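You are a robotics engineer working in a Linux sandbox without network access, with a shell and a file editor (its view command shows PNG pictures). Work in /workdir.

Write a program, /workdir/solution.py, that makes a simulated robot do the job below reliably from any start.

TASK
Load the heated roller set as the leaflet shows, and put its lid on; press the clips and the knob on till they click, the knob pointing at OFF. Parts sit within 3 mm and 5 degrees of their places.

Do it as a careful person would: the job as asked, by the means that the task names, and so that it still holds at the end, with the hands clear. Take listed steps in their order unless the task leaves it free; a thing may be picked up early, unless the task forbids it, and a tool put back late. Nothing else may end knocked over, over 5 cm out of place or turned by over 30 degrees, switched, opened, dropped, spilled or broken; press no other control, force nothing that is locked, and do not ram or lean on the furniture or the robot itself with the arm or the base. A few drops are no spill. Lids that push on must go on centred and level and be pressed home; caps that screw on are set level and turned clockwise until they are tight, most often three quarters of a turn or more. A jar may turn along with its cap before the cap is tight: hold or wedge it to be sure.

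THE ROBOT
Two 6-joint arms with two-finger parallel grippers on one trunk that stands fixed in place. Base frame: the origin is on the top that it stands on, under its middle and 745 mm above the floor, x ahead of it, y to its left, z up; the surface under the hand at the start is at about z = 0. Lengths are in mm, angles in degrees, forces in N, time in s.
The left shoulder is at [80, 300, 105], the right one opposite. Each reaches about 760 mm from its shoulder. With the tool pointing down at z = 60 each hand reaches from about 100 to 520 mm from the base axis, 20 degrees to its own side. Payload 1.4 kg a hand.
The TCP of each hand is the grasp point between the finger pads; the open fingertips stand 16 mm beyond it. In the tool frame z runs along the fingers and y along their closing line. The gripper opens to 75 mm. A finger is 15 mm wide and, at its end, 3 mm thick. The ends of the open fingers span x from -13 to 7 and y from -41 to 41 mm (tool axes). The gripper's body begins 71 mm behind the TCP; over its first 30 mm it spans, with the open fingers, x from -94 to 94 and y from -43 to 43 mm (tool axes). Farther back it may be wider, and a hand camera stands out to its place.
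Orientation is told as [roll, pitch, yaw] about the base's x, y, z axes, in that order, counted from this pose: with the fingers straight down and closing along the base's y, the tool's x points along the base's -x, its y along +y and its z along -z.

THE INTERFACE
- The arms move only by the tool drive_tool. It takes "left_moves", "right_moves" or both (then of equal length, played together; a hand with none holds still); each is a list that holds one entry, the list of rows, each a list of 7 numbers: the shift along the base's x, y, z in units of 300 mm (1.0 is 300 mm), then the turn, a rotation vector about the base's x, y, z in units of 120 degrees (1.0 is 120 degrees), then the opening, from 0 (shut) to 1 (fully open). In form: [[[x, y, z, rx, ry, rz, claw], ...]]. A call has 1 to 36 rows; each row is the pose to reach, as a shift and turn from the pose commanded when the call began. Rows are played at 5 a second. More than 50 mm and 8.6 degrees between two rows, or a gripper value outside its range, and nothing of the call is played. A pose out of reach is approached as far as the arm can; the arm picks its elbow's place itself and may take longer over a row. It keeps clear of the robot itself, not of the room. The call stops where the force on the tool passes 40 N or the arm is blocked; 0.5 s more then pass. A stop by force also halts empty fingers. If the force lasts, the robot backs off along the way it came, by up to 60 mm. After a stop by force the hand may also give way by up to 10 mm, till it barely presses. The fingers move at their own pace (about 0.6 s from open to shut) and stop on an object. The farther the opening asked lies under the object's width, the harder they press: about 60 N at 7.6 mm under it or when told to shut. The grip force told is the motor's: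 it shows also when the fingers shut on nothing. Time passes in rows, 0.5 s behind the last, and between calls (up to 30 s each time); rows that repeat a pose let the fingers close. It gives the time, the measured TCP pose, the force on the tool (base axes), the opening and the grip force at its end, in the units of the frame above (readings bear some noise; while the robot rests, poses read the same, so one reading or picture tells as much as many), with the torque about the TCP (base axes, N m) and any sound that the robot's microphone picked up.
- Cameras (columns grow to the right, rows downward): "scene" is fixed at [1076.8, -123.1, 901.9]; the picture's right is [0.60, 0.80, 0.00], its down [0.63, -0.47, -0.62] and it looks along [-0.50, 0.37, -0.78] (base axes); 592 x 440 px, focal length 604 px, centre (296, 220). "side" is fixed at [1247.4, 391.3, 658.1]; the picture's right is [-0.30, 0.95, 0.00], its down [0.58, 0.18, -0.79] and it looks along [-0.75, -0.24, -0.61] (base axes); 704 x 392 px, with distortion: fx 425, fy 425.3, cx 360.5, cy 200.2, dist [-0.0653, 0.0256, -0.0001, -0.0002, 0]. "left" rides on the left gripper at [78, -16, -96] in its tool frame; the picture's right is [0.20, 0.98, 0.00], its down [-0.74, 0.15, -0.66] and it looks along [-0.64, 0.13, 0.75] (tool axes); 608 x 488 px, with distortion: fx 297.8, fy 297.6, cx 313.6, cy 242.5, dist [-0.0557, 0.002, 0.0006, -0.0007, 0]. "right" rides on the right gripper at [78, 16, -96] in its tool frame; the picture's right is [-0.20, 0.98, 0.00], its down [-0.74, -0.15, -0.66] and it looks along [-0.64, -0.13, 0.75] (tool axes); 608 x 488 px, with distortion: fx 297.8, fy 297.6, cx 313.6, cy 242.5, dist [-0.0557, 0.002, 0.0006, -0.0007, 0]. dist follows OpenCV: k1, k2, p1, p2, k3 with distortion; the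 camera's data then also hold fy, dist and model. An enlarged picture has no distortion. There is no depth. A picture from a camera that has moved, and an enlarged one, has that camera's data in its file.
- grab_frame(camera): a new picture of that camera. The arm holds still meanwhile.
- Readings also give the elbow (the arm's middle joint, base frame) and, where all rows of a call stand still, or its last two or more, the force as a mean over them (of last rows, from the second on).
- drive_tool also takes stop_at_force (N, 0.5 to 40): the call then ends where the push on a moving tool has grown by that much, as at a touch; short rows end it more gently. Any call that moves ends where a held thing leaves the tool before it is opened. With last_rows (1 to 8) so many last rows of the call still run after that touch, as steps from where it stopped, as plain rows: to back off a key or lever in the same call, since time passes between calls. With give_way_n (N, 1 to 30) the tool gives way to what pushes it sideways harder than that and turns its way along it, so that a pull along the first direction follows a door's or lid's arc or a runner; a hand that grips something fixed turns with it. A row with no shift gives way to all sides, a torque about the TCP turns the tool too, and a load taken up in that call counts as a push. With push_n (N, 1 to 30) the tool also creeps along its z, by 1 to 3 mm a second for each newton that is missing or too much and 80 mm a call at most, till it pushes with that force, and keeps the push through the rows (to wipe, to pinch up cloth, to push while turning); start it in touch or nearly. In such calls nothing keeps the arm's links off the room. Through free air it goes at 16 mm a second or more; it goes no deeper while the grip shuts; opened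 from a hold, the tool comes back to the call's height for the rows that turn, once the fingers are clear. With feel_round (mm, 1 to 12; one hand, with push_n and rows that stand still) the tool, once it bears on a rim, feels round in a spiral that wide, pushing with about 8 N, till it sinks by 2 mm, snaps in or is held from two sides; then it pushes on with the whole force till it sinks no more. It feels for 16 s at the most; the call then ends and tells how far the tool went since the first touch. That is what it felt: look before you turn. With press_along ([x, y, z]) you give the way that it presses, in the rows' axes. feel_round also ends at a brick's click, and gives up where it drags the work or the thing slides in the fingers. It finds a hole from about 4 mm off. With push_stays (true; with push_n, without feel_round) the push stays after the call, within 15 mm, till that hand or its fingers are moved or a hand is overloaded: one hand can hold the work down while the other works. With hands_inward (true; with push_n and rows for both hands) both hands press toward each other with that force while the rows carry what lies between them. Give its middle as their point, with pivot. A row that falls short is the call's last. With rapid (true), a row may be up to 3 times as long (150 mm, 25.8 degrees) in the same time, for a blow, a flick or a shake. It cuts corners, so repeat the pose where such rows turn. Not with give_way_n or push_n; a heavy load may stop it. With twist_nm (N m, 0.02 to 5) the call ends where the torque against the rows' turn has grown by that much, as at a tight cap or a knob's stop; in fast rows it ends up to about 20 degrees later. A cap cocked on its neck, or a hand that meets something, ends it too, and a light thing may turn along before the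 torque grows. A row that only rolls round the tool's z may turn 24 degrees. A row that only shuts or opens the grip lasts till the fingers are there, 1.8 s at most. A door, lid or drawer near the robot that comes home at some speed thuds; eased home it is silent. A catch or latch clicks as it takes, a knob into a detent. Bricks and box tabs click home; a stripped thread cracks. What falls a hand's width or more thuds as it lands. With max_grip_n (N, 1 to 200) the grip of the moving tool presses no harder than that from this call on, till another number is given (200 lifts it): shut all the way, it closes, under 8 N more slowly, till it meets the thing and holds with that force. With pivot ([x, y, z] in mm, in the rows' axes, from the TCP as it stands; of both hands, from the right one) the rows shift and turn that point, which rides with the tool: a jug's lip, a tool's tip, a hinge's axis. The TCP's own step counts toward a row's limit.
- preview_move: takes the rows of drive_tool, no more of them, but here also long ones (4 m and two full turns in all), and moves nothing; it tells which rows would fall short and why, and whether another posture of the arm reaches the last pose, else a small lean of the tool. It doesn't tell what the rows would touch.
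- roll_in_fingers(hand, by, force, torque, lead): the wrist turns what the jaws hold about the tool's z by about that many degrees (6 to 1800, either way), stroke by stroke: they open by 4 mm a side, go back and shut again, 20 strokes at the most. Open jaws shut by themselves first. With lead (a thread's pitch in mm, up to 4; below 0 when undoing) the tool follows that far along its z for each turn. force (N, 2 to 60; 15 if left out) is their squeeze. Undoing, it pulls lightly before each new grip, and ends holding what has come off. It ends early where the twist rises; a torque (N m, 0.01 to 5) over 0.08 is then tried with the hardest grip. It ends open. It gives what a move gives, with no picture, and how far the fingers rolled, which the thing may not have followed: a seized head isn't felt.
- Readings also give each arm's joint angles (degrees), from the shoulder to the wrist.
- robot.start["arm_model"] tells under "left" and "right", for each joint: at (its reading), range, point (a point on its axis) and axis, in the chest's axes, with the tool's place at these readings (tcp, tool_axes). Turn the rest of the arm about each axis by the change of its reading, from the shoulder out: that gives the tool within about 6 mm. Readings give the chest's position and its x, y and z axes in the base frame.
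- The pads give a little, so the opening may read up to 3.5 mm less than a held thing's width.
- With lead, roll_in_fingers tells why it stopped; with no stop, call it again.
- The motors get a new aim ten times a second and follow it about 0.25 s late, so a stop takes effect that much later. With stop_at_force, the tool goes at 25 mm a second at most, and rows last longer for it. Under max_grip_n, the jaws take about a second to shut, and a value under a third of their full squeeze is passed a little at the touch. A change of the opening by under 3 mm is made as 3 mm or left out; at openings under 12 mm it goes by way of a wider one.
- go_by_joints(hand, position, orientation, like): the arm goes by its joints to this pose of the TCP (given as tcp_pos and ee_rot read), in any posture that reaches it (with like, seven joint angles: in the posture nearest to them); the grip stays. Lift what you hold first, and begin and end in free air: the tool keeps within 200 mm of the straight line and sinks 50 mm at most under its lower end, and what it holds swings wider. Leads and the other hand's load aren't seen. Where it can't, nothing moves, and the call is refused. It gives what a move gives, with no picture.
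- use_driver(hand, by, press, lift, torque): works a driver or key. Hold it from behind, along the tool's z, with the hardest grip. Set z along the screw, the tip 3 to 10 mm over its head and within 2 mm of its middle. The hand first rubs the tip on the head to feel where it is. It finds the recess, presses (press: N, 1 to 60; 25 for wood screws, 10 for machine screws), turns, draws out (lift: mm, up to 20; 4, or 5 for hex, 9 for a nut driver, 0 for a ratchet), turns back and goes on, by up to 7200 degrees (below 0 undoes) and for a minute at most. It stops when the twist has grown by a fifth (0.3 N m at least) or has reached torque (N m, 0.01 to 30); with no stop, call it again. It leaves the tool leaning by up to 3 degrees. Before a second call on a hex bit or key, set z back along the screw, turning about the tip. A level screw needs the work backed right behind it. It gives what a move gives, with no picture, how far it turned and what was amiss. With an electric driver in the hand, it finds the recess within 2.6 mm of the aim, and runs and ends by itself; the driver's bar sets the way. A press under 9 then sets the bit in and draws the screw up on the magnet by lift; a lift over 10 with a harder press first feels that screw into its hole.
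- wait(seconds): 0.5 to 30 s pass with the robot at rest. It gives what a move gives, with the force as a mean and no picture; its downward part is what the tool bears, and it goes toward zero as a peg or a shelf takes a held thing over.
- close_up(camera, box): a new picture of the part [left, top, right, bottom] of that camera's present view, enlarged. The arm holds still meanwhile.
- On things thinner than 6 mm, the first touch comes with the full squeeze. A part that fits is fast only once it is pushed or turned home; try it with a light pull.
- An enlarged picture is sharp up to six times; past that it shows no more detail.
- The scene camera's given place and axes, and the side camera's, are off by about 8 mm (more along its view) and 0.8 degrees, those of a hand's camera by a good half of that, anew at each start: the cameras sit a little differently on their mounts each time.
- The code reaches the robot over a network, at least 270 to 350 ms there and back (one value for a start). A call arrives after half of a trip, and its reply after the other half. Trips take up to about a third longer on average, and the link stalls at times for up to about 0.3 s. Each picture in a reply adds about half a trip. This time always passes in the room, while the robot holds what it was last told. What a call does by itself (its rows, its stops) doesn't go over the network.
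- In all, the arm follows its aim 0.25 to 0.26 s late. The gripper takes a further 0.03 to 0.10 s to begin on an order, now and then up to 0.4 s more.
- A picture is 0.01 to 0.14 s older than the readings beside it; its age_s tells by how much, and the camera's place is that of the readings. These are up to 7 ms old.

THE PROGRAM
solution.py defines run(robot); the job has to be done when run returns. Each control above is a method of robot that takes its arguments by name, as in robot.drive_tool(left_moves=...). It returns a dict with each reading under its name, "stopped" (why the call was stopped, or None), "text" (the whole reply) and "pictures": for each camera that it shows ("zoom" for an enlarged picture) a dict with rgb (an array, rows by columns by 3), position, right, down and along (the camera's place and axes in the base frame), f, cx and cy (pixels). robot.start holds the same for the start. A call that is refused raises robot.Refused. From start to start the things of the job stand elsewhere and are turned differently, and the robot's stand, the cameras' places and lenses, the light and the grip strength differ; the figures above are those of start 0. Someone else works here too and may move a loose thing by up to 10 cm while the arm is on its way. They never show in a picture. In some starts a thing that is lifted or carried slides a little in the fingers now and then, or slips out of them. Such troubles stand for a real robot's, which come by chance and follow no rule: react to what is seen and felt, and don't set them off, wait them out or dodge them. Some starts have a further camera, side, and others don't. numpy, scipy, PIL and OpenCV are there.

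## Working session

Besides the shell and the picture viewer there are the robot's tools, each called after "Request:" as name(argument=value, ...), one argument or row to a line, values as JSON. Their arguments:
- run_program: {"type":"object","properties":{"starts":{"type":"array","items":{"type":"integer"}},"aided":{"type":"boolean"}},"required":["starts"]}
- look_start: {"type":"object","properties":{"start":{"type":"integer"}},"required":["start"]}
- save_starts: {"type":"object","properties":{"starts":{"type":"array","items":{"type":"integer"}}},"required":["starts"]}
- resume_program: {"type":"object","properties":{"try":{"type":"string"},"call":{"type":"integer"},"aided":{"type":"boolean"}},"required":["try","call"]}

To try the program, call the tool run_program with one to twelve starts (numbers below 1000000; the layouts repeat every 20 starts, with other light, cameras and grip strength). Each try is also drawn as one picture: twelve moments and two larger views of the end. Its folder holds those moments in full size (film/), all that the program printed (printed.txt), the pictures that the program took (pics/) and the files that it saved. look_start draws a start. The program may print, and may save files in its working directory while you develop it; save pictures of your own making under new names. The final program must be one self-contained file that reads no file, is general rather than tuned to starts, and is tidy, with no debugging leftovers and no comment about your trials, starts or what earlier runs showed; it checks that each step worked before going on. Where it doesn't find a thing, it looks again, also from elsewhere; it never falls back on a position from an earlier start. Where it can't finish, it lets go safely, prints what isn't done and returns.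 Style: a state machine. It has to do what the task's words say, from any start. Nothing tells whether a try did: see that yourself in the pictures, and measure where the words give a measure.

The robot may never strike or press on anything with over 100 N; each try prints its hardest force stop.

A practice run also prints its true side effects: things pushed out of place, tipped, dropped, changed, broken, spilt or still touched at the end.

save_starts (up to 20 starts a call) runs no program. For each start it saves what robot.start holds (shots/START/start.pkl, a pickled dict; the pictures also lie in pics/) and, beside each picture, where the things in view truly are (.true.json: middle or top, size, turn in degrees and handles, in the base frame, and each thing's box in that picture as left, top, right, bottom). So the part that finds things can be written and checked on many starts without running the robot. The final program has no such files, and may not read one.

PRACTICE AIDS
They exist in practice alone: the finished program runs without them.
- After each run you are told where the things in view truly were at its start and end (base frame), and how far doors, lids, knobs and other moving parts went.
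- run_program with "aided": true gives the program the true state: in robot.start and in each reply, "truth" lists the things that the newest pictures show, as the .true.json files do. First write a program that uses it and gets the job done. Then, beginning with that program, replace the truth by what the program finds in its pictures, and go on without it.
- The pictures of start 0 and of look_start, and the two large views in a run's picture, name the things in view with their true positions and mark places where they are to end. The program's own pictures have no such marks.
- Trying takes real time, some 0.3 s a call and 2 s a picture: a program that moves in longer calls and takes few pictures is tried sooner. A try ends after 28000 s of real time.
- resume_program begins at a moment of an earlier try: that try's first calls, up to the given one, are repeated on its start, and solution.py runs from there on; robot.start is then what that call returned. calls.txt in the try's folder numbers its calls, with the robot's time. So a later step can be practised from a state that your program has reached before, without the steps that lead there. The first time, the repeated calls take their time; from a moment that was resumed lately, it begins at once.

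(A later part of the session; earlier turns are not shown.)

```bash
cd /workdir && cat src/p1_kin.py src/p2_arm.py
```

```text
"""Loads the heated roller set with the left arm: rollers, clips, knob, lid.

Lengths are in mm, angles in degrees and forces in N.
"""
from functools import cached_property, partial
from itertools import product

import cv2
import numpy as np
from scipy.spatial.transform import Rotation

X, Y, Z = np.eye(3)
SHOULDER, WRIST = np.eye(6)[[1, 3]]


def turn(axis, degrees):
    """Rotation matrices about the x, y or z axis (0, 1, 2)."""
    angle = np.radians(degrees)
    i, j = (axis + 1) % 3, (axis + 2) % 3
    m = np.zeros(np.shape(angle) + (3, 3))
    m[..., axis, axis] = 1
    m[..., i, i] = m[..., j, j] = np.cos(angle)
    m[..., j, i] = np.sin(angle)
    m[..., i, j] = -np.sin(angle)
    return m


def spin(vector):
    """Rotation matrix of a rotation vector."""
    return cv2.Rodrigues(np.radians(np.asarray(vector, float)))[0]


def spin_of(matrix):
    return Rotation.from_matrix(matrix).as_rotvec(degrees=True)


def hand_axes(heading, lean, roll=0.0):
    """Tool axes with the fingers leaning toward a heading and the camera under them."""
    return turn(2, heading) @ turn(1, 180 - np.asarray(lean, float)) @ turn(2, roll)


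def bearing(vector):
    return np.degrees(np.arctan2(vector[1], vector[0]))


def wrap(degrees, period=360):
    return (degrees + period / 2) % period - period / 2


def norm(vectors):
    return np.linalg.norm(vectors, axis=-1)


class Kinematics:
    """Closed-form kinematics of the left arm, measured off the robot's own model."""

    USED = [0, 1, 3, 4, 5, 6]
    MASSES = np.array([1.2, 1.0, 0.45, 1.1])

    def __init__(self, start):
        model = start["arm_model"]["left"]
        at = np.array(model["at"])[self.USED]
        chest = np.array(start["chest position"])
        points = np.array(model["point"])[self.USED] + chest
        self.limits = np.array(model["range"])[self.USED] + [3, -3]
        self.base = points[0] * [1, 1, 0]
        flat = (points - self.base) @ turn(2, -at[0])
        self.shoulder = flat[1] * [1, 0, 1]
        upper, fore, wrist = np.diff(flat[1:5], axis=0)
        self.bend = bearing(fore[[2, 0]]) - at[1] - at[2]
        along = turn(1, at[1:4].sum())[:, 2]
        self.links = np.array([norm(upper), norm(fore), wrist @ along])
        pivot = self.base + turn(2, -at[0]) @ (flat[3] + self.links[2] * along)
        self.tool = np.array(model["tool_axes"]) @ (np.array(model["tcp"]) + chest - pivot)
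        self.limits[2, 0] = 5 - self.bend

    def chain(self, q):
        """The six joints' points and axes, and the tool's place and axes."""
        yaw = turn(2, -q[..., 0])
        pitch = np.cumsum(q[..., 1:4], -1) + [0, self.bend, 0]
        steps = self.links[:, None] * turn(1, pitch)[..., 2]
        flat = np.concatenate([0 * steps[..., :1, :], np.cumsum(steps, -2)], -2) + self.shoulder
        joints = self.base + flat @ np.swapaxes(yaw, -1, -2)
        wrist = yaw @ turn(1, pitch[..., 2])
        axes = wrist @ turn(0, 90 - q[..., 4]) @ turn(2, -q[..., 5])
        side = yaw[..., 1]
        lines = np.stack([-yaw[..., 2], side, side, side, -wrist[..., 0], -axes[..., 2]], -2)
        points = joints[..., [0, 0, 1, 2, 3, 3], :]
        points[..., 0, :] = self.base
        return points, lines, joints[..., 3, :] + axes @ self.tool, axes

    def pose(self, q):
        return self.chain(q)[2:]

    def jacobian(self, q, point=None):
        """Shift of a point on the tool, and the tool's turn, for a degree of each joint."""
        points, lines, place, _ = self.chain(q)
        point = place if point is None else point
        return np.vstack([np.radians(np.cross(lines, point - points)).T, lines.T])

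    def weight(self, q):
        """The torque of the arm's own weight about each joint, in N m."""
        points, lines, _, axes = self.chain(q)
        middles = np.stack([points[..., 1:3, :].mean(-2), points[..., 2:4, :].mean(-2),
                            points[..., 4, :], points[..., 4, :] + 40 * axes[..., 2]], -2)
        arms = middles[..., None, :, :] - points[..., :, None, :]
        levers = (np.cross(arms, -Z) * lines[..., :, None, :]).sum(-1)
        carried = np.arange(4) >= np.array([0, 0, 1, 2, 3, 3])[:, None]
        return 0.00981 * (levers * carried) @ self.MASSES

    def solve(self, place, axes, margin=0):
        """Joint angles for tool poses, and by how much (mm or degrees) each is out of reach."""
        pivot = place - axes @ self.tool - self.base
        yaw = -np.degrees(np.arctan2(pivot[..., 1], pivot[..., 0]))
        m = turn(2, yaw) @ axes
        pitch = np.degrees(np.arctan2(m[..., 0, 2], m[..., 2, 2]))
        pitch = wrap(pitch - 150) + 150
        upper, fore, wrist = self.links
        out = norm(pivot[..., :2]) - self.shoulder[0] - wrist * np.sin(np.radians(pitch))
        up = pivot[..., 2] - self.shoulder[2] - wrist * np.cos(np.radians(pitch))
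        span = np.hypot(out, up)
        elbow = np.arccos(np.clip((span ** 2 - upper ** 2 - fore ** 2) / (2 * upper * fore), -1, 1))
        elbow = np.maximum(elbow, np.radians(self.limits[2, 0] + self.bend + margin))
        reached = np.array([fore * np.sin(elbow), upper + fore * np.cos(elbow)])
        shoulder = np.degrees(np.arctan2(out, up) - np.arctan2(*reached))
        elbow = np.degrees(elbow) - self.bend
        q = np.stack([yaw, shoulder, elbow, pitch - shoulder - elbow,
                      90 + np.degrees(np.arcsin(np.clip(m[..., 1, 2], -1, 1))),
                      -np.degrees(np.arctan2(m[..., 1, 0], m[..., 1, 1]))], -1)
        kept = np.clip(q, *self.limits.T)
        return kept, abs(span - np.hypot(*reached)) + abs(q - kept).max(-1)


class Interrupted(Exception):
    """A step did not go as planned; the state machine decides what comes next."""


class HeaterLost(Interrupted):
    """The heater is not where it was."""


class Arm:
    """Drives the soft joints, adding to each aim what friction will take off it.

    All joint angles here are readings, not true angles.
    """

    STIFFNESS = np.radians([80, 80, 80, 10, 10, 10])
    FRICTION = np.array([[0.6, 0.25, 0.05, 1.0, 1.1, 0.8], [0.6, 0.75, 0.5, 1.0, 1.1, 0.8]])
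    FRICTION_PER_LOAD = np.array([0, 0.13, 0.15, 0.2, 0.2, 0.2])
    SCATTER = np.array([0.07, 0.2, 0.35, 0.25, 0.12, 0.13])
    LAG_ROWS = np.array([0.3, 0.3, 0.3, 0.7, 0.7, 0.7])
    MAX_OPENING = 75.0

    def __init__(self, robot):
        self.robot = robot
        self.kin = Kinematics(robot.start)
        self.friction = self.FRICTION.copy()
        self.opening, self.payload = self.MAX_OPENING, 0.0
        self.clicked = False
        self.read(robot.start)
        self.aim = self.q
        self.aim_known = False

    def read(self, reply):
        self.width = reply["left_gripper_width"]
        self.force = np.array(reply["left_contact_force"])
        self.reply = reply
        self.clicked |= any(word in str(reply.get("heard")) for word in ("snap", "click"))
        rough = np.array(reply["left_joint angles"])[self.kin.USED]
        self.q = self.sharpen(rough, reply["left_tcp_pos"], self.kin.pose(rough)[1], 1.0)

    def sharpen(self, q, place, axes, trust):
        """Joint angles near q that fit a reported tool pose."""
        for _ in range(2):
            now, now_axes = self.kin.pose(q)
            scale = np.repeat([0.3, 1 / trust], 3)
            jacobian = self.kin.jacobian(q) * scale[:, None]
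            miss = np.r_[place - now, spin_of(axes @ now_axes.T)] * scale
            q = q + np.linalg.solve(jacobian.T @ jacobian + 0.3 * np.eye(6), jacobian.T @ miss)
        return q

    def strides(self, path, shift):
        """The length of each step of a joint path in rows that shift the tool so far at most."""
        places, axes = self.kin.pose(path)
        swings = norm(spin_of(axes[1:] @ np.swapaxes(axes[:-1], 1, 2)))
        return np.maximum(norm(np.diff(places, axis=0)) / shift, swings / 7.2)

    def send(self, aims):
        """Plays joint aims as rows; returns why the arm was stopped, if it was."""
        rows = [self.aim]
        for aim in np.clip(aims, *self.kin.limits.T):
            parts = int(10.6 * self.strides(np.linspace(rows[-1], aim, 13), 42).max()) + 1
            rows += list(np.linspace(rows[-1], aim, parts + 1)[1:])
        for first in range(1, len(rows), 36):
            chunk = np.array(rows[first:first + 36])
            origin, origin_axes = self.kin.pose(self.aim)
            places, axes = self.kin.pose(chunk)
            table = np.c_[(places - origin) / 300, spin_of(axes @ origin_axes.T) / 120,
                          np.full(len(chunk), self.opening / self.MAX_OPENING)]
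            self.read(self.robot.drive_tool(left_moves=[table.tolist()]))
            self.aim = chunk[-1]
            if self.reply["stopped"] or "out of reach" in self.reply["text"]:
                self.aim, self.aim_known = self.q, False
                return self.reply["stopped"] or "a pose was out of reach"
        return None

    def anchor(self, q):
        """Goes to q by an absolute order, after which the aim is known again."""
        place, axes = self.kin.pose(q)
        angles = Rotation.from_matrix(axes @ turn(1, 180)).as_euler("xyz", degrees=True)
        self.read(self.robot.go_by_joints(hand="left", position=place.tolist(),
                                          orientation=angles.tolist()))
        self.aim, self.aim_known = q, True

    def load(self):
        """The torque that the arm's weight and the motors leave on each joint's friction."""
        return self.kin.weight(self.q) - self.STIFFNESS * (self.aim - self.q)

    def offsets(self, q, ways, push):
        """What to add to the aim for joints to slide their ways (0: to rest) and to push."""
        grown = self.FRICTION_PER_LOAD * abs(self.kin.weight(q))
        rising, falling = self.friction[0] + grown, self.friction[1] + grown
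        points, lines, place, _ = self.kin.chain(q)
        torque = np.cross(lines, place[..., None, :] - points) @ (push + self.payload * Z) / 1000
        return (rising - falling) / 2 + ways * (rising + falling) / 2 + torque / self.STIFFNESS

    def follow(self, path, push=0 * Z, learn=False):
        """Follows joint angles, one row each, and comes to rest with the joints unstrained.

        In free air it may learn from how far each joint fell short.
        """
        path = np.vstack([self.q, path])
        steps = np.diff(path, axis=0)
        way, run, ways = np.zeros(6), np.zeros(6), []
        for step in steps:
            run = np.where(step * run > 0, run + step, step)
            way = np.where(abs(run) > 0.05, np.sign(run), way)
            ways.append(way)
        leads = self.LAG_ROWS * (steps[1:] + steps[:-1]) / 2
        rows = np.vstack([path[0], path[1:-1] + leads, [path[-1]] * 4])
        ways = np.array([ways[0], *ways, way, way, 0 * way])
        stopped = self.send(rows + self.offsets(rows, ways, push))
        if learn and not stopped:
            joints = np.flatnonzero(abs(run) > (0.05 if len(steps) == 1 else 1))
            short = np.clip((path[-1] - self.q) * way, -0.6, 0.6)
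            stuck = (self.q - path[0]) * way < 0.04
            gain = np.where(stuck, 1, 0.35 if len(steps) == 1 else 0.15)
            self.friction[(way[joints] < 0).astype(int), joints] += (gain * short)[joints]
            self.friction = np.clip(self.friction, self.FRICTION - 0.7, self.FRICTION + 0.9)
        return stopped

    def paced(self, path, speed, ease=False):
        """Resamples a dense joint path into rows, at a tool speed in mm a row."""
        total = np.r_[0, np.cumsum(self.strides(path, speed) + 1e-6)]
        shares = np.ones(int(np.ceil(total[-1] + ease)))
        if ease:
            shares[-2:] = [0.65, 0.3][-len(shares):]
        marks = np.cumsum(shares) / shares.sum() * total[-1]
        return np.stack([np.interp(marks, total, joint) for joint in path.T], -1)

    def grip(self, opening):
        self.opening = float(np.clip(opening, 0, self.MAX_OPENING))
        self.send([self.aim])
```

```bash
cd /workdir && cat src/p3_vision.py src/p4_things.py
```

```text
PURPLE, PINK, TEAL, BRIGHT, DARK, TINT, ANY = range(7)
HUES = (268, 338, 176)


def tint(rgb):
    """How much green is missing: what the clear lid does to whatever is seen through it."""
    return 3 * (rgb[..., 0] + rgb[..., 2] - 2 * rgb[..., 1]) / (rgb.sum(-1) + 30)


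class View:
    """An undistorted picture of the hand camera, with the arm's state when it was taken."""

    def __init__(self, picture, q, load, width):
        self.rgb = picture["rgb"].astype(np.float32)
        self.focal = picture["f"]
        self.centre = np.array([picture["cx"], picture["cy"]]) - 0.5
        self.size = np.array(self.rgb.shape[1::-1])
        self.q, self.load, self.width = q, load, width
        self.place = self.axes = self.tool = self.free = None

    def pixels(self, points):
        local = (points - self.place) @ self.axes
        return local[..., :2] / np.maximum(local[..., 2:], 1) * self.focal + self.centre

    def rays(self, pixels):
        flat = (pixels - self.centre) / self.focal
        return np.concatenate([flat, np.ones_like(flat[..., :1])], -1) @ self.axes.T

    @staticmethod
    def sample(image, pixels):
        if not pixels.size:
            return np.zeros(pixels.shape[:-1] + image.shape[2:])
        grid = pixels.astype(np.float32).reshape(len(pixels), -1, 2)
        values = cv2.remap(image, grid[..., 0], grid[..., 1], cv2.INTER_LINEAR)
        return values.reshape(pixels.shape[:-1] + image.shape[2:])

    def shows(self, points):
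        """Which points lie in the picture and clear of the gripper."""
        return self.sample(self.free, self.pixels(points)[:, None])[:, 0] > 0.99

    def mask(self, outlines):
        """Marks the picture as free but for its margin and some convex bodies."""
        self.free = np.zeros(self.rgb.shape[:2], np.float32)
        self.free[5:-5, 5:-5] = 1
        for corners in outlines:
            hull = cv2.convexHull(np.int32(self.pixels(corners)))
            cv2.fillConvexPoly(self.free, hull, 0)
            cv2.polylines(self.free, [hull], True, 0, int(3 + self.focal / 60))

    @cached_property
    def colours(self):
        """How much each pixel looks purple, pink and teal, from 0 to 1."""
        rgb = cv2.GaussianBlur(self.rgb, (0, 0), 1.2)
        coarse = rgb[::6, ::6].reshape(-1, 3)
        grey = (coarse.min(1) > 0.72 * coarse.max(1)) & (abs(coarse.mean(1) - 150) < 95)
        cast = np.median(coarse[grey] / coarse[grey].mean(1)[:, None], 0) if grey.any() else 1
        hue, chroma, value = cv2.split(cv2.cvtColor(np.float32(rgb / cast), cv2.COLOR_RGB2HSV))
        vivid = np.clip((chroma * value / (value + 12) - 0.14) / 0.14, 0, 1)
        return np.dstack([vivid * np.clip((32 - abs(wrap(hue - middle))) / 12, 0, 1)
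                          for middle in HUES])

    @cached_property
    def traits(self):
        """One picture for each kind of edge, higher on the edge's inner side."""
        light = 2 * np.log(cv2.GaussianBlur(self.rgb.max(2), (0, 0), 0.8) + 10)
        return [*cv2.split(self.colours), light, -light - 3 * self.colours.max(2),
                2.5 * tint(cv2.GaussianBlur(self.rgb, (0, 0), 1.2))]

    def normals(self, edges):
        """The edges' outward normals in the picture."""
        at = self.pixels(edges[:, :3])
        along, outward = (self.pixels(edges[:, :3] + 0.1 * edges[:, k:k + 3]) - at for k in (3, 6))
        normal = along[:, ::-1] * [-1, 1] / (norm(along)[:, None] + 1e-12)
        return normal * np.where((normal * outward).sum(1) < 0, -1, 1)[:, None]

    def votes(self, edges, shifts, gap):
        """How well the edges show when moved by each shift, judged a gap to either side."""
        edges = edges[edges[:, 9] != ANY]
        at = self.pixels(edges[:, :3] + shifts[:, None])
        depth = max((edges[:, :3].mean(0) - self.place) @ self.axes[:, 2], 40)
        across = self.normals(edges) * max(1.5, gap * self.focal / depth)
        drop = np.zeros(at.shape[:2])
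        for kind in np.unique(edges[:, 9]).astype(int):
            these = edges[:, 9] == kind
            drop[:, these] = (self.sample(self.traits[kind], at[:, these] - across[these])
                              - self.sample(self.traits[kind], at[:, these] + across[these]))
        return (np.clip(drop, -0.5, 1) * self.sample(self.free, at)).mean(1)

    def measure(self, edges, reach):
        """Looks for each edge across its predicted place.

        Gives the edges' normals in the picture, where each was found, and whether it was.
        """
        at, normal = self.pixels(edges[:, :3]), self.normals(edges)
        along = normal[:, ::-1] * [-1, 1]
        far = int(np.ceil(reach))
        steps = np.arange(-far - 3, far + 4)
        line = at[:, None] + steps[:, None] * normal[:, None]
        profile = sum(self.sample(self.rgb, line + k * along[:, None]) for k in (-1, 0, 1)) / 3
        red, green, blue = np.moveaxis(profile, -1, 0)
        total = red + green + blue + 30
        light = 0.7 * np.log(total)
        traits = np.stack([3 * (blue - green) / total, 2 * (red - green) / total,
                           2.4 * (green - red) / total, light, -light, tint(profile)], -1)
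        drops = traits[:, 2:-4] - traits[:, 4:-2]
        drops = np.dstack([drops, norm(drops[..., :4])])
        each = np.arange(len(edges))
        drops = drops[each, :, edges[:, 9].astype(int)]
        share = abs(steps[3:-3]) / (reach + 0.5)
        best = (drops * (1 - 0.5 * share ** 2) * (share < 1)).argmax(1)
        window = profile[each[:, None], best[:, None] + np.arange(7)]
        inner, outer = window[:, :2].mean(1), window[:, 5:].mean(1)
        contrast = (inner - outer)[:, None]
        mix = ((window - outer[:, None]) * contrast).sum(-1) / ((contrast ** 2).sum(-1) + 1e-6)
        offset = best - far + np.clip(np.clip(mix[:, 1:6], -0.2, 1.2).sum(1) - 2.5, -1.5, 1.5)
        return normal, at + offset[:, None] * normal, drops[each, best] > 0.06


class Sighting:
    """Where a view shows some edges of a thing, looked for within a reach of pixels."""

    def __init__(self, view, thing, edges, reach, slack=0.15):
        normals, found, strong = view.measure(edges, reach)
        self.view, self.thing, self.reach, self.sought = view, thing, reach, len(edges)
        self.points = thing.local(edges[strong, :3])
        self.normals, self.found = normals[strong], found[strong]
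        self.slack = np.broadcast_to(slack, len(edges))[strong]

    def misses(self, pivot):
        """How many pixels each edge is off now, and how that changes as the thing shifts,
        and turns about a pivot. Also the edges' robust weights; many count as fewer.
        """
        view, points = self.view, self.thing.world(self.points)
        local = (points - view.place) @ view.axes
        slope = np.c_[self.normals, -(self.normals * local[:, :2]).sum(1) / local[:, 2]]
        gradient = (slope * view.focal / local[:, 2:]) @ view.axes.T
        miss = ((view.pixels(points) - self.found) * self.normals).sum(1)
        noise = np.hypot(max(0.4, self.reach / 5), self.slack * norm(gradient))
        weights = 1 / (noise ** 2 + miss ** 2) / max(1, len(miss) / 80)
        return miss, np.c_[gradient, np.radians(np.cross(points - pivot, gradient))], weights


def edge_rows(points, along, outward, kind):
    """Edge samples, one a row: point, direction, outward normal, kind of contrast."""
    return np.c_[points, points * 0 + along, points * 0 + outward, np.full(len(points), kind)]


def circle(middle, radius, count, kind):
    outward = turn(2, np.arange(count) * 360 / count)[..., 0]
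    return edge_rows(middle + radius * outward, np.cross(Z, outward), outward, kind)


def segment(start, end, outward, count, kind):
    start, end = np.array(start, float), np.array(end, float)
    points = np.linspace(start, end, 2 * count + 1)[1::2]
    return edge_rows(points, (end - start) / norm(end - start), outward, kind)


def rim(middle, radius, count, kind, eye, facing):
    """The part of a cylinder's top (facing 1) or bottom (-1) rim that outlines it."""
    edges = circle(middle, radius, count, kind)
    side_seen = ((eye - edges[:, :3]) * edges[:, 6:9]).sum(1) > 0
    edges[:, 8] = facing
    return edges[side_seen != ((eye[2] - middle[2]) * facing > 0)]


def outline(corners, spacing, kind, eye):
    """The outline of a convex body, given by points on it, as seen from the eye."""
    sight = np.clip(eye, corners.min(0), corners.max(0)) - eye + 1e-6
    local = (corners - eye) @ np.linalg.svd(sight[None])[2].T
    flat = local[:, 1:] / np.maximum(abs(local[:, :1]), 1)
    loop = corners[cv2.convexHull(np.float32(flat), returnPoints=False)[:, 0]]
    sides = np.roll(loop, -1, axis=0) - loop
    lengths = norm(sides)
    ends = np.cumsum(lengths)
    marks = np.arange(spacing / 2, ends[-1], spacing)
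    index = np.searchsorted(ends, marks)
    along = sides[index] / lengths[index, None]
    points = loop[index] + along * (marks - (ends - lengths)[index])[:, None]
    outward = np.cross(points - eye, along)
    outward *= (np.sign(((points - corners.mean(0)) * outward).sum(1)) / norm(outward))[:, None]
    return edge_rows(points, along, outward, kind)


def rounded(core, levels):
    """Points on a body whose level sections are a rectangle, grown by a radius at each height."""
    ways = turn(2, np.arange(7.5, 360, 15))[..., 0]
    return np.vstack([np.sign(ways) * [*core, 0] + radius * ways + z * Z for z, radius in levels])


def prism(profile, half, spacing, kind, eye):
    """Where an anticlockwise profile in x and z, drawn out along y, turns away from the eye."""
    corners = np.insert(np.array(profile, float), 1, 0, axis=1)
    sides = np.roll(corners, -1, axis=0) - corners
    normals = np.cross(Y, sides) / norm(sides)[:, None]
    seen = ((eye - corners) * normals).sum(1) > 0
    edges = []
    for i, (corner, side, normal) in enumerate(zip(corners, sides, normals)):
        if seen[i] != seen[i - 1]:
            edges.append(segment(corner - half * Y, corner + half * Y, normal + normals[i - 1],
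                                 int(2 * half / spacing), kind))
        for end in (-1, 1):
            if norm(side) > spacing and seen[i] != (eye[1] * end > half):
                start = corner + end * half * Y
                edges.append(segment(start, start + side, normal + end * Y,
                                     int(norm(side) / spacing), kind))
    return np.vstack(edges)


def flanks(foot, radius, height, count, kind, eye):
    """The two outlines of an upright cylinder, as seen from the eye."""
    sight = (eye - foot)[:2]
    half = np.degrees(np.arccos(min(1, radius / (norm(sight) + 1e-9))))
    sides = turn(2, bearing(sight) + np.array([half, -half]))[..., 0]
    return np.vstack([segment(foot + radius * side, foot + radius * side + height * Z,
                              side, count, kind) for side in sides])


def box(x, y, z):
    """A solid from its spans: middle, half sizes, and whether it is round."""
    spans = np.array([x, y, z], float)
    return np.r_[spans.mean(1), np.ptp(spans, axis=1) / 2, 0]


def cylinder(x, y, radius, z):
    return np.array([x, y, np.mean(z), radius, radius, np.ptp(z) / 2, 1])


def distances(points, solids):
    """Signed distance from points to the nearest of some solids."""
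    offset = abs(points[..., None, :] - solids[:, :3])
    is_round = solids[:, 6] > 0
    offset[..., is_round, 0] = norm(offset[..., is_round, :2])
    offset[..., is_round, 1] = -1e3
    offset -= solids[:, 3:6]
    return (norm(np.maximum(offset, 0)) + np.minimum(offset.max(-1), 0)).min(-1)


def shaded(points, eye, solids, grow):
    """Which points have one of the solids, grown by some mm, between them and the eye."""
    half = np.maximum(solids[:, 3:6] + grow, 0.05)
    start, way = points[:, None] - solids[:, :3], (eye - points)[:, None] + 1e-9
    faces = np.stack([(-half - start) / way, (half - start) / way])
    a, b = (way[..., :2] ** 2).sum(-1), (start * way)[..., :2].sum(-1)
    root = np.sqrt(np.maximum(b * b - a * ((start[..., :2] ** 2).sum(-1) - half[:, 0] ** 2), 0))
    is_round = solids[:, 6] > 0
    enter = np.maximum(faces.min(0).max(-1), np.where(is_round, (-b - root) / a, 0))
    leave = np.minimum(faces.max(0).min(-1), np.where(is_round, (root - b) / a, 1))
    return (np.minimum(leave, 1) > np.maximum(enter, 0)).any(1)


MAT = 9.0


class Pose:
    """A place and axes, or a batch of them."""

    def __init__(self, place=0 * Z, axes=np.eye(3)):
        self.place, self.axes = np.array(place, float), np.array(axes, float)

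    def local(self, points):
        return (points - self.place) @ self.axes

    def world(self, points):
        return self.place + (self.axes @ np.asarray(points, float)[..., None])[..., 0]

    def __matmul__(self, other):
        return Pose(self.world(other.place), self.axes @ other.axes)

    def __add__(self, shift):
        return Pose(self.place + shift, self.axes)

    def __getitem__(self, index):
        return Pose(self.place[index], self.axes[index])

    def inverse(self):
        return Pose(-self.place @ self.axes, self.axes.T)

    def move_to(self, pose):
        self.place, self.axes = pose.place.copy(), pose.axes.copy()


class Thing(Pose):
    """A rigid thing: its pose, its solids and the edges by which it is seen."""

    colour = None

    def __init__(self, solids):
        super().__init__()
        self.solids = np.array(solids)
        self.carrier = self.hold = None

    def edges(self, eye):
        """The edges seen from an eye, all in the thing's own axes."""
        raise NotImplementedError

    def attach(self, carrier):
        """From now on the thing moves with the carrier, or with nothing."""
        self.carrier, self.hold = carrier, carrier and carrier.inverse() @ self

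    def world_edges(self, view):
        edges = self.edges(self.local(view.place))
        edges[:, :9] = (edges[:, :9].reshape(-1, 3, 3) @ self.axes.T).reshape(-1, 9)
        edges[:, :3] += self.place
        return edges

    def seen_edges(self, view, things):
        edges = self.world_edges(view)
        return edges[self.in_sight(edges[:, :3], view, things)]

    def in_sight(self, points, view, things):
        seen = view.shows(points)
        for other in things:
            if other is not self and other.colour != TINT and seen.any():
                seen[seen] = ~shaded(other.local(points[seen]), other.local(view.place),
                                     other.solids, 0.8)
        return seen

    def distances(self, points):
        return distances(self.local(points), self.solids)

    @cached_property
    def bounds(self):
        """The lowest and the highest corner of a box round the solids."""
        middles, halves = self.solids[:, :3], self.solids[:, 3:6]
        return np.array([(middles - halves).min(0), (middles + halves).max(0)])

    @cached_property
    def skin(self):
        """Points spread over the solids' surfaces."""
        points = []
        for solid in self.solids:
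            counts = np.clip(solid[3:6] // 6 + 2, 3, 9).astype(int)
            grid = np.array(list(product(*(np.linspace(-1, 1, count) for count in counts))))
            grid = grid[abs(grid).max(1) == 1]
            if solid[6]:
                grid[:, :2] /= np.maximum(norm(grid[:, :2]), 1)[:, None]
            points.append(solid[:3] + grid * solid[3:6])
        return np.vstack(points)


class Heater(Thing):
    """Its origin is on the table under its middle; x runs from the rail to the far posts."""

    DECK, POST_TOP = 51.2, 96.0
    POSTS = np.array([[[-40 + 52 * i, 52 * (size - 1), 51.2] for i in range(4)]
                      for size in range(3)])
    POST_RADII, RING_RADII = (8, 6.5, 5), (19.9, 17, 13.9)
    SLOTS = np.array([[-118, y, 51.2] for y in (-72, -38, -4, 30)])
    SPINDLE, LID_SEAT = np.array([-118, 72, 52.5]), np.array([38, 0, 51.2])

    def __init__(self):
        super().__init__(
            [box((-155, 155), (-95, 95), (MAT, 51)), cylinder(*self.SPINDLE[:2], 3, (51, 64)),
             box((-120.5, -115.5), (-89, 47), (51, 69))]
            + [box((-126, -110), (y - 3.5, y + 3.5), (51, 72)) for y in range(-89, 48, 34)]
            + [box((x - 1, x + 1), (-86, 86), (51, 57.5)) for x in (-73, 149)]
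            + [box((-74, 150), (y - 1, y + 1), (51, 57.5)) for y in (-85.3, 85.3)]
            + [cylinder(x, y, self.POST_RADII[size], (51, self.POST_TOP - 1))
               for size in range(3) for x, y, _ in self.POSTS[size]])

    def edges(self, eye):
        edges = [rim(self.SPINDLE, 8, 16, DARK, eye, 1),
                 rim(self.SPINDLE - 1.3 * Z, 8, 16, DARK, eye, -1)]
        for size, row in enumerate(self.POSTS):
            radius = self.POST_RADII[size]
            for post in row:
                edges += [circle(post, self.RING_RADII[size], 24, size),
                          flanks(post + 8 * Z, radius, 33, 4, ANY, eye)]
        edges = np.vstack(edges)
        near = norm(eye - edges[:, :3]) < min(450, 5 * (eye[2] - self.DECK))
        return edges[near & ~shaded(edges[:, :3], eye, self.solids, -0.5)]


class Part(Thing):
    """A loose thing that goes on the heater; its origin is the middle of its foot.

    SYMMETRY: the turn that leaves it alike. FLATS: the turn from one flat to the next, if any.
    TWIST: how far it may turn in the fingers.
    GRASP, LEANS, SPINS: where the TCP takes it, and from which ways.
    HOVER, ENTRY: the heights over its seat at which it is clear, and meets what guides it.
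    STOPS: the heights between those two at which the way down is checked.
    DEPTHS: the heights over its seat between which it is taken down to be let go.
    ENGAGED: the height under which its seat keeps it upright.
    RELEASE: how far the fingers then open. LEVER: the mm that a degree of turn counts for.
    """

    colour, weight = DARK, 0.0
    SYMMETRY, FLATS, TWIST, LEVER, CLICKS = 360, None, 0.8, 0.35, False
    RANGE, CELL, TURN_STEP, STOPS = 420, 4, 30, ()
    RESTING = np.array([5, 5, 1, 0.4, 0.4, 10])

    @property
    def middle(self):
        return self.world(self.bounds.mean(0))

    def grasps(self):
        """Tool poses in the part's axes, by lean and spin, with their spins and drawbacks."""
        leans, spins = np.meshgrid(self.LEANS, self.SPINS, indexing="ij")
        drawbacks = 0.35 * leans + 2 * abs(wrap(spins, self.FLATS or 1))
        return Pose(turn(2, spins) @ self.GRASP, hand_axes(spins, leans)), spins, drawbacks

    def squeeze(self, hand):
        """The hand has shut on the part, which centres it and turns its flats to the pads."""
        self.attach(hand)
        if self.FLATS:
            skew = wrap(bearing(self.hold.axes[1]) - 90, self.FLATS)
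            self.hold.axes = self.hold.axes @ turn(2, skew)
        self.hold.place[1] -= self.hold.world(self.GRASP[2] * Z)[1]

    def stands_out(self, edges, view, things):
        """Which edges are in sight and not seen against a part of the same colour."""
        seen = self.in_sight(edges[:, :3], view, things)
        beyond = edges[:, :3] + 2 * (edges[:, :3] - view.place)
        for other in things:
            if other is not self and other.colour == self.colour:
                seen &= ~shaded(other.local(edges[:, :3]), other.local(beyond), other.solids, 1.5)
        return seen

    def fit(self, views, things, spread=None, frame=np.eye(3), reach=5.0):
        """Moves the part to where its edges show in some views, if they do.

        The spread tells how far it may be off along and about the frame's axes.
        Gives the share of the edges in sight that fit, and how well it is in sight.
        """
        before, middle = self + 0, self.middle
        basis = np.kron(np.eye(2), frame) * (self.RESTING if spread is None else spread)
        state, fitting, in_sight = np.zeros(6), 0, 0
        for share in (1, 0.5, 0.25, 0):
            sightings, fitting, in_sight = [], 0, 0
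            for view in views:
                edges = self.world_edges(view)
                seen = self.stands_out(edges, view, things)
                limit = max(share * reach * view.focal / max(norm(middle - view.place), 40), 2.5)
                sightings.append(Sighting(view, self, edges[seen], limit))
                in_sight += seen.sum() / np.clip(len(edges), 30, 60)
            sought = sum(sighting.sought for sighting in sightings)
            if sought < 12 or sum(len(sighting.points) for sighting in sightings) < 8:
                break
            for _ in range(3):
                miss, twists, weights = map(np.concatenate, zip(
                    *(sighting.misses(middle) for sighting in sightings)))
                rows = twists @ basis
                state = np.linalg.solve(np.eye(6) + rows.T * weights @ rows,
                                        rows.T * weights @ (rows @ state - miss))
                shift, swing = np.split(basis @ state, 2)
                self.place = middle + shift + spin(swing) @ (before.place - middle)
                self.axes = spin(swing) @ before.axes
            fitting = (abs(miss) < 0.7 + 0.4 * norm(twists[:, :3])).sum() / sought
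        if fitting < 0.55 or state @ state > 25:
            self.move_to(before)
            return min(fitting, 0.5), in_sight
        return fitting, in_sight

    def hunt(self, view, middle, half, cell, step):
        """Sets the part on its best-showing pose in a square of places; gives its score."""
        span = np.arange(-half, half + 0.01, cell)
        shifts = np.array(list(product(span, span, [0])))
        swings = wrap(np.arange(0, self.SYMMETRY, step), self.SYMMETRY)
        best = (-1, None)
        for heading in bearing(self.axes[:, 0]) + swings:
            self.move_to(Pose(middle, turn(2, heading)))
            scores = view.votes(self.world_edges(view), shifts, 0.8 * cell)
            if scores.max() > best[0]:
                best = (scores.max(), self + shifts[scores.argmax()])
        self.move_to(best[1])
        return best[0]

    def refine(self, view, middle):
        """Hunts more finely, close to a place."""
        cell = 0.375 * self.CELL
        return self.hunt(view, middle, 3 * cell, cell, min(self.TURN_STEP, 30) / 2.5)


class Roller(Part):
    SYMMETRY, HEIGHT = 10, 62.0
    GRASP, LEANS, SPINS = np.array([0, 0, 52]), range(20, 73, 4), range(0, 360, 10)
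    HOVER, ENTRY, ENGAGED, DEPTHS, RELEASE = 54, 45, 39, (16, 30), 10

    def __init__(self, size):
        self.colour, self.radius = size, 16.5 - 3 * size
        self.width = 2 * self.radius
        self.name = ("large", "medium", "small")[size] + " roller"
        super().__init__([cylinder(0, 0, self.radius, (0, self.HEIGHT))])

    def edges(self, eye):
        top = self.HEIGHT * Z
        edges = [rim(top, self.radius, 24, self.colour, eye, 1),
                 flanks(9 * Z, self.radius - 1.2, 42, 9, self.colour, eye)]
        if not isinstance(self.carrier, Heater):
            edges.append(rim(0 * Z, self.radius, 24, self.colour, eye, -1))
        if eye[2] - self.HEIGHT > 0.35 * norm(eye[:2]):
            edges.append(circle(top, 3.1, 8, BRIGHT))
        return np.vstack(edges)


class Clip(Part):
    """Its jaws face each other along x; the slot between them runs along y."""

    name, width = "clip", 24.0
    SYMMETRY, FLATS, CLICKS = 180, 180, True
    GRASP, LEANS = np.array([-4, 0, 33]), range(16, 61, 4)
    SPINS = [end + skew for end in (0, 180) for skew in (-22, -11, 0, 11, 22)]
    HOVER, ENTRY, ENGAGED, DEPTHS, RELEASE = 30, 21, 14.3, (6, 12), 3
    PRESS = Pose([-3, 0, 40], hand_axes(0, 13))
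    JAW = [(3.2, 17.5), (3.2, 4), (5, 0), (10.4, 0), (10.4, 9), (8.5, 17), (8.25, 36), (6, 36),
           (2, 22.4)]
    PROFILE = np.vstack([JAW, np.flip(JAW, 0) * [-1, 1]])
    SECTION = cv2.fillPoly(np.zeros((400, 400), np.uint8), [np.int32(4 * PROFILE + [200, 128])], 1)

    def __init__(self):
        super().__init__([box((-10, 10), (-12, 12), (0, 14)),
                          box((-8.4, 8.4), (-12, 12), (14, 36))])

    def edges(self, eye):
        """The edges beside which the eye sees past the clip."""
        edges = prism(self.PROFILE, 12, 2.2, DARK, eye)
        across = np.cross(edges[:, :3] - eye, edges[:, 3:6])
        across *= (np.sign((across * edges[:, 6:9]).sum(1)) / (norm(across) + 1e-9))[:, None]
        sights = edges[:, :3] + 1.5 * across - eye
        shares = 1 + np.arange(-40, 41, 1.5) / norm(sights)[:, None]
        x, y, z = np.moveaxis(eye + shares[..., None] * sights[:, None], -1, 0)
        inside = self.SECTION[tuple(np.int32(np.clip([4 * z + 128, 4 * x + 200], 0, 399)))]
        return edges[~(inside * (abs(y) < 12)).any(1)]


class Knob(Part):
    """Its pointer lies along x."""

    name, width = "knob", 26.5
    HEIGHT, RADIUS, TWIST, CLICKS, TURN_STEP = 17.1, 13.6, 4, True, 360
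    GRASP, LEANS, SPINS = np.array([-2, 0, 20]), (12, 16), range(0, 360, 10)
    HOVER, ENTRY, ENGAGED, DEPTHS, RELEASE = 21, 11.5, 8.5, (1, 1), 8
    PRESS = Pose([-2, 0, 20], hand_axes(0, 13))

    def __init__(self):
        super().__init__([cylinder(0, 0, self.RADIUS, (0, self.HEIGHT))])

    def edges(self, eye):
        top = self.HEIGHT * Z
        return np.vstack(
            [rim(top, self.RADIUS - 0.6, 28, DARK, eye, 1),
             rim(0 * Z, self.RADIUS - 0.35, 28, DARK, eye, -1),
             flanks(Z, self.RADIUS, self.HEIGHT - 2, 4, DARK, eye),
             segment(top + [1.3, -1, 0], top + [1.3, 1, 0], -X, 2, BRIGHT)]
            + [segment(top + [2, 1.3 * side, 0], top + [12, 1.3 * side, 0], side * Y, 8, BRIGHT)
               for side in (-1, 1)])


class Lid(Part):
    """A clear box, long along x, with a handle of a stem and a head on its top."""

    name, width, colour, weight = "lid", 26.5, TINT, 1.5
    SYMMETRY, TWIST, LEVER, CELL, TURN_STEP = 180, 1.5, 1.6, 8, 6
    GRASP, LEANS, SPINS = np.array([0, 0, 94]), range(36, 61, 4), range(0, 360, 5)
    HOVER, STOPS, ENTRY, DEPTHS, RELEASE = 76, (48, 17), 7.5, (-2, -2), 16
    TOP, HEAD, RANGE, RESTING = 72.0, 96.0, 560, np.array([6, 6, 2, 0.7, 0.7, 4])
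    BODY_SHAPE = rounded((97.6, 71.1), [(0, 9.4), (65.8, 9.4), (68.9, 8.6), (71.2, 6.3), (72, 3.2)])
    HEAD_SHAPE = rounded((0, 0), [(87.5, 11), (90.5, 13.6), (94.5, 13.6), (96, 12)])

    def __init__(self):
        super().__init__([box((-107, 107), (-81, 81), (0, self.TOP)),
                          cylinder(0, 0, 11, (self.TOP, 90)), cylinder(0, 0, 14, (90, self.HEAD))])

    @cached_property
    def skin(self):
        """The box is open below."""
        points = super().skin
        return points[(abs(points) > [100, 75, 70]).any(1)]

    def edges(self, eye):
        head = outline(self.HEAD_SHAPE, 2.5, TINT, eye)
        pieces = [outline(self.BODY_SHAPE, 8, TINT, eye), head[head[:, 8] > -0.5],
                  flanks((self.TOP + 3) * Z, 10.4, 11, 6, TINT, eye)]
        hiding = self.solids[1:], self.solids[:1], self.solids[::2]
        return np.vstack([edges[~shaded(edges[:, :3], eye, solids, 0.3)]
                          for edges, solids in zip(pieces, hiding)])
```

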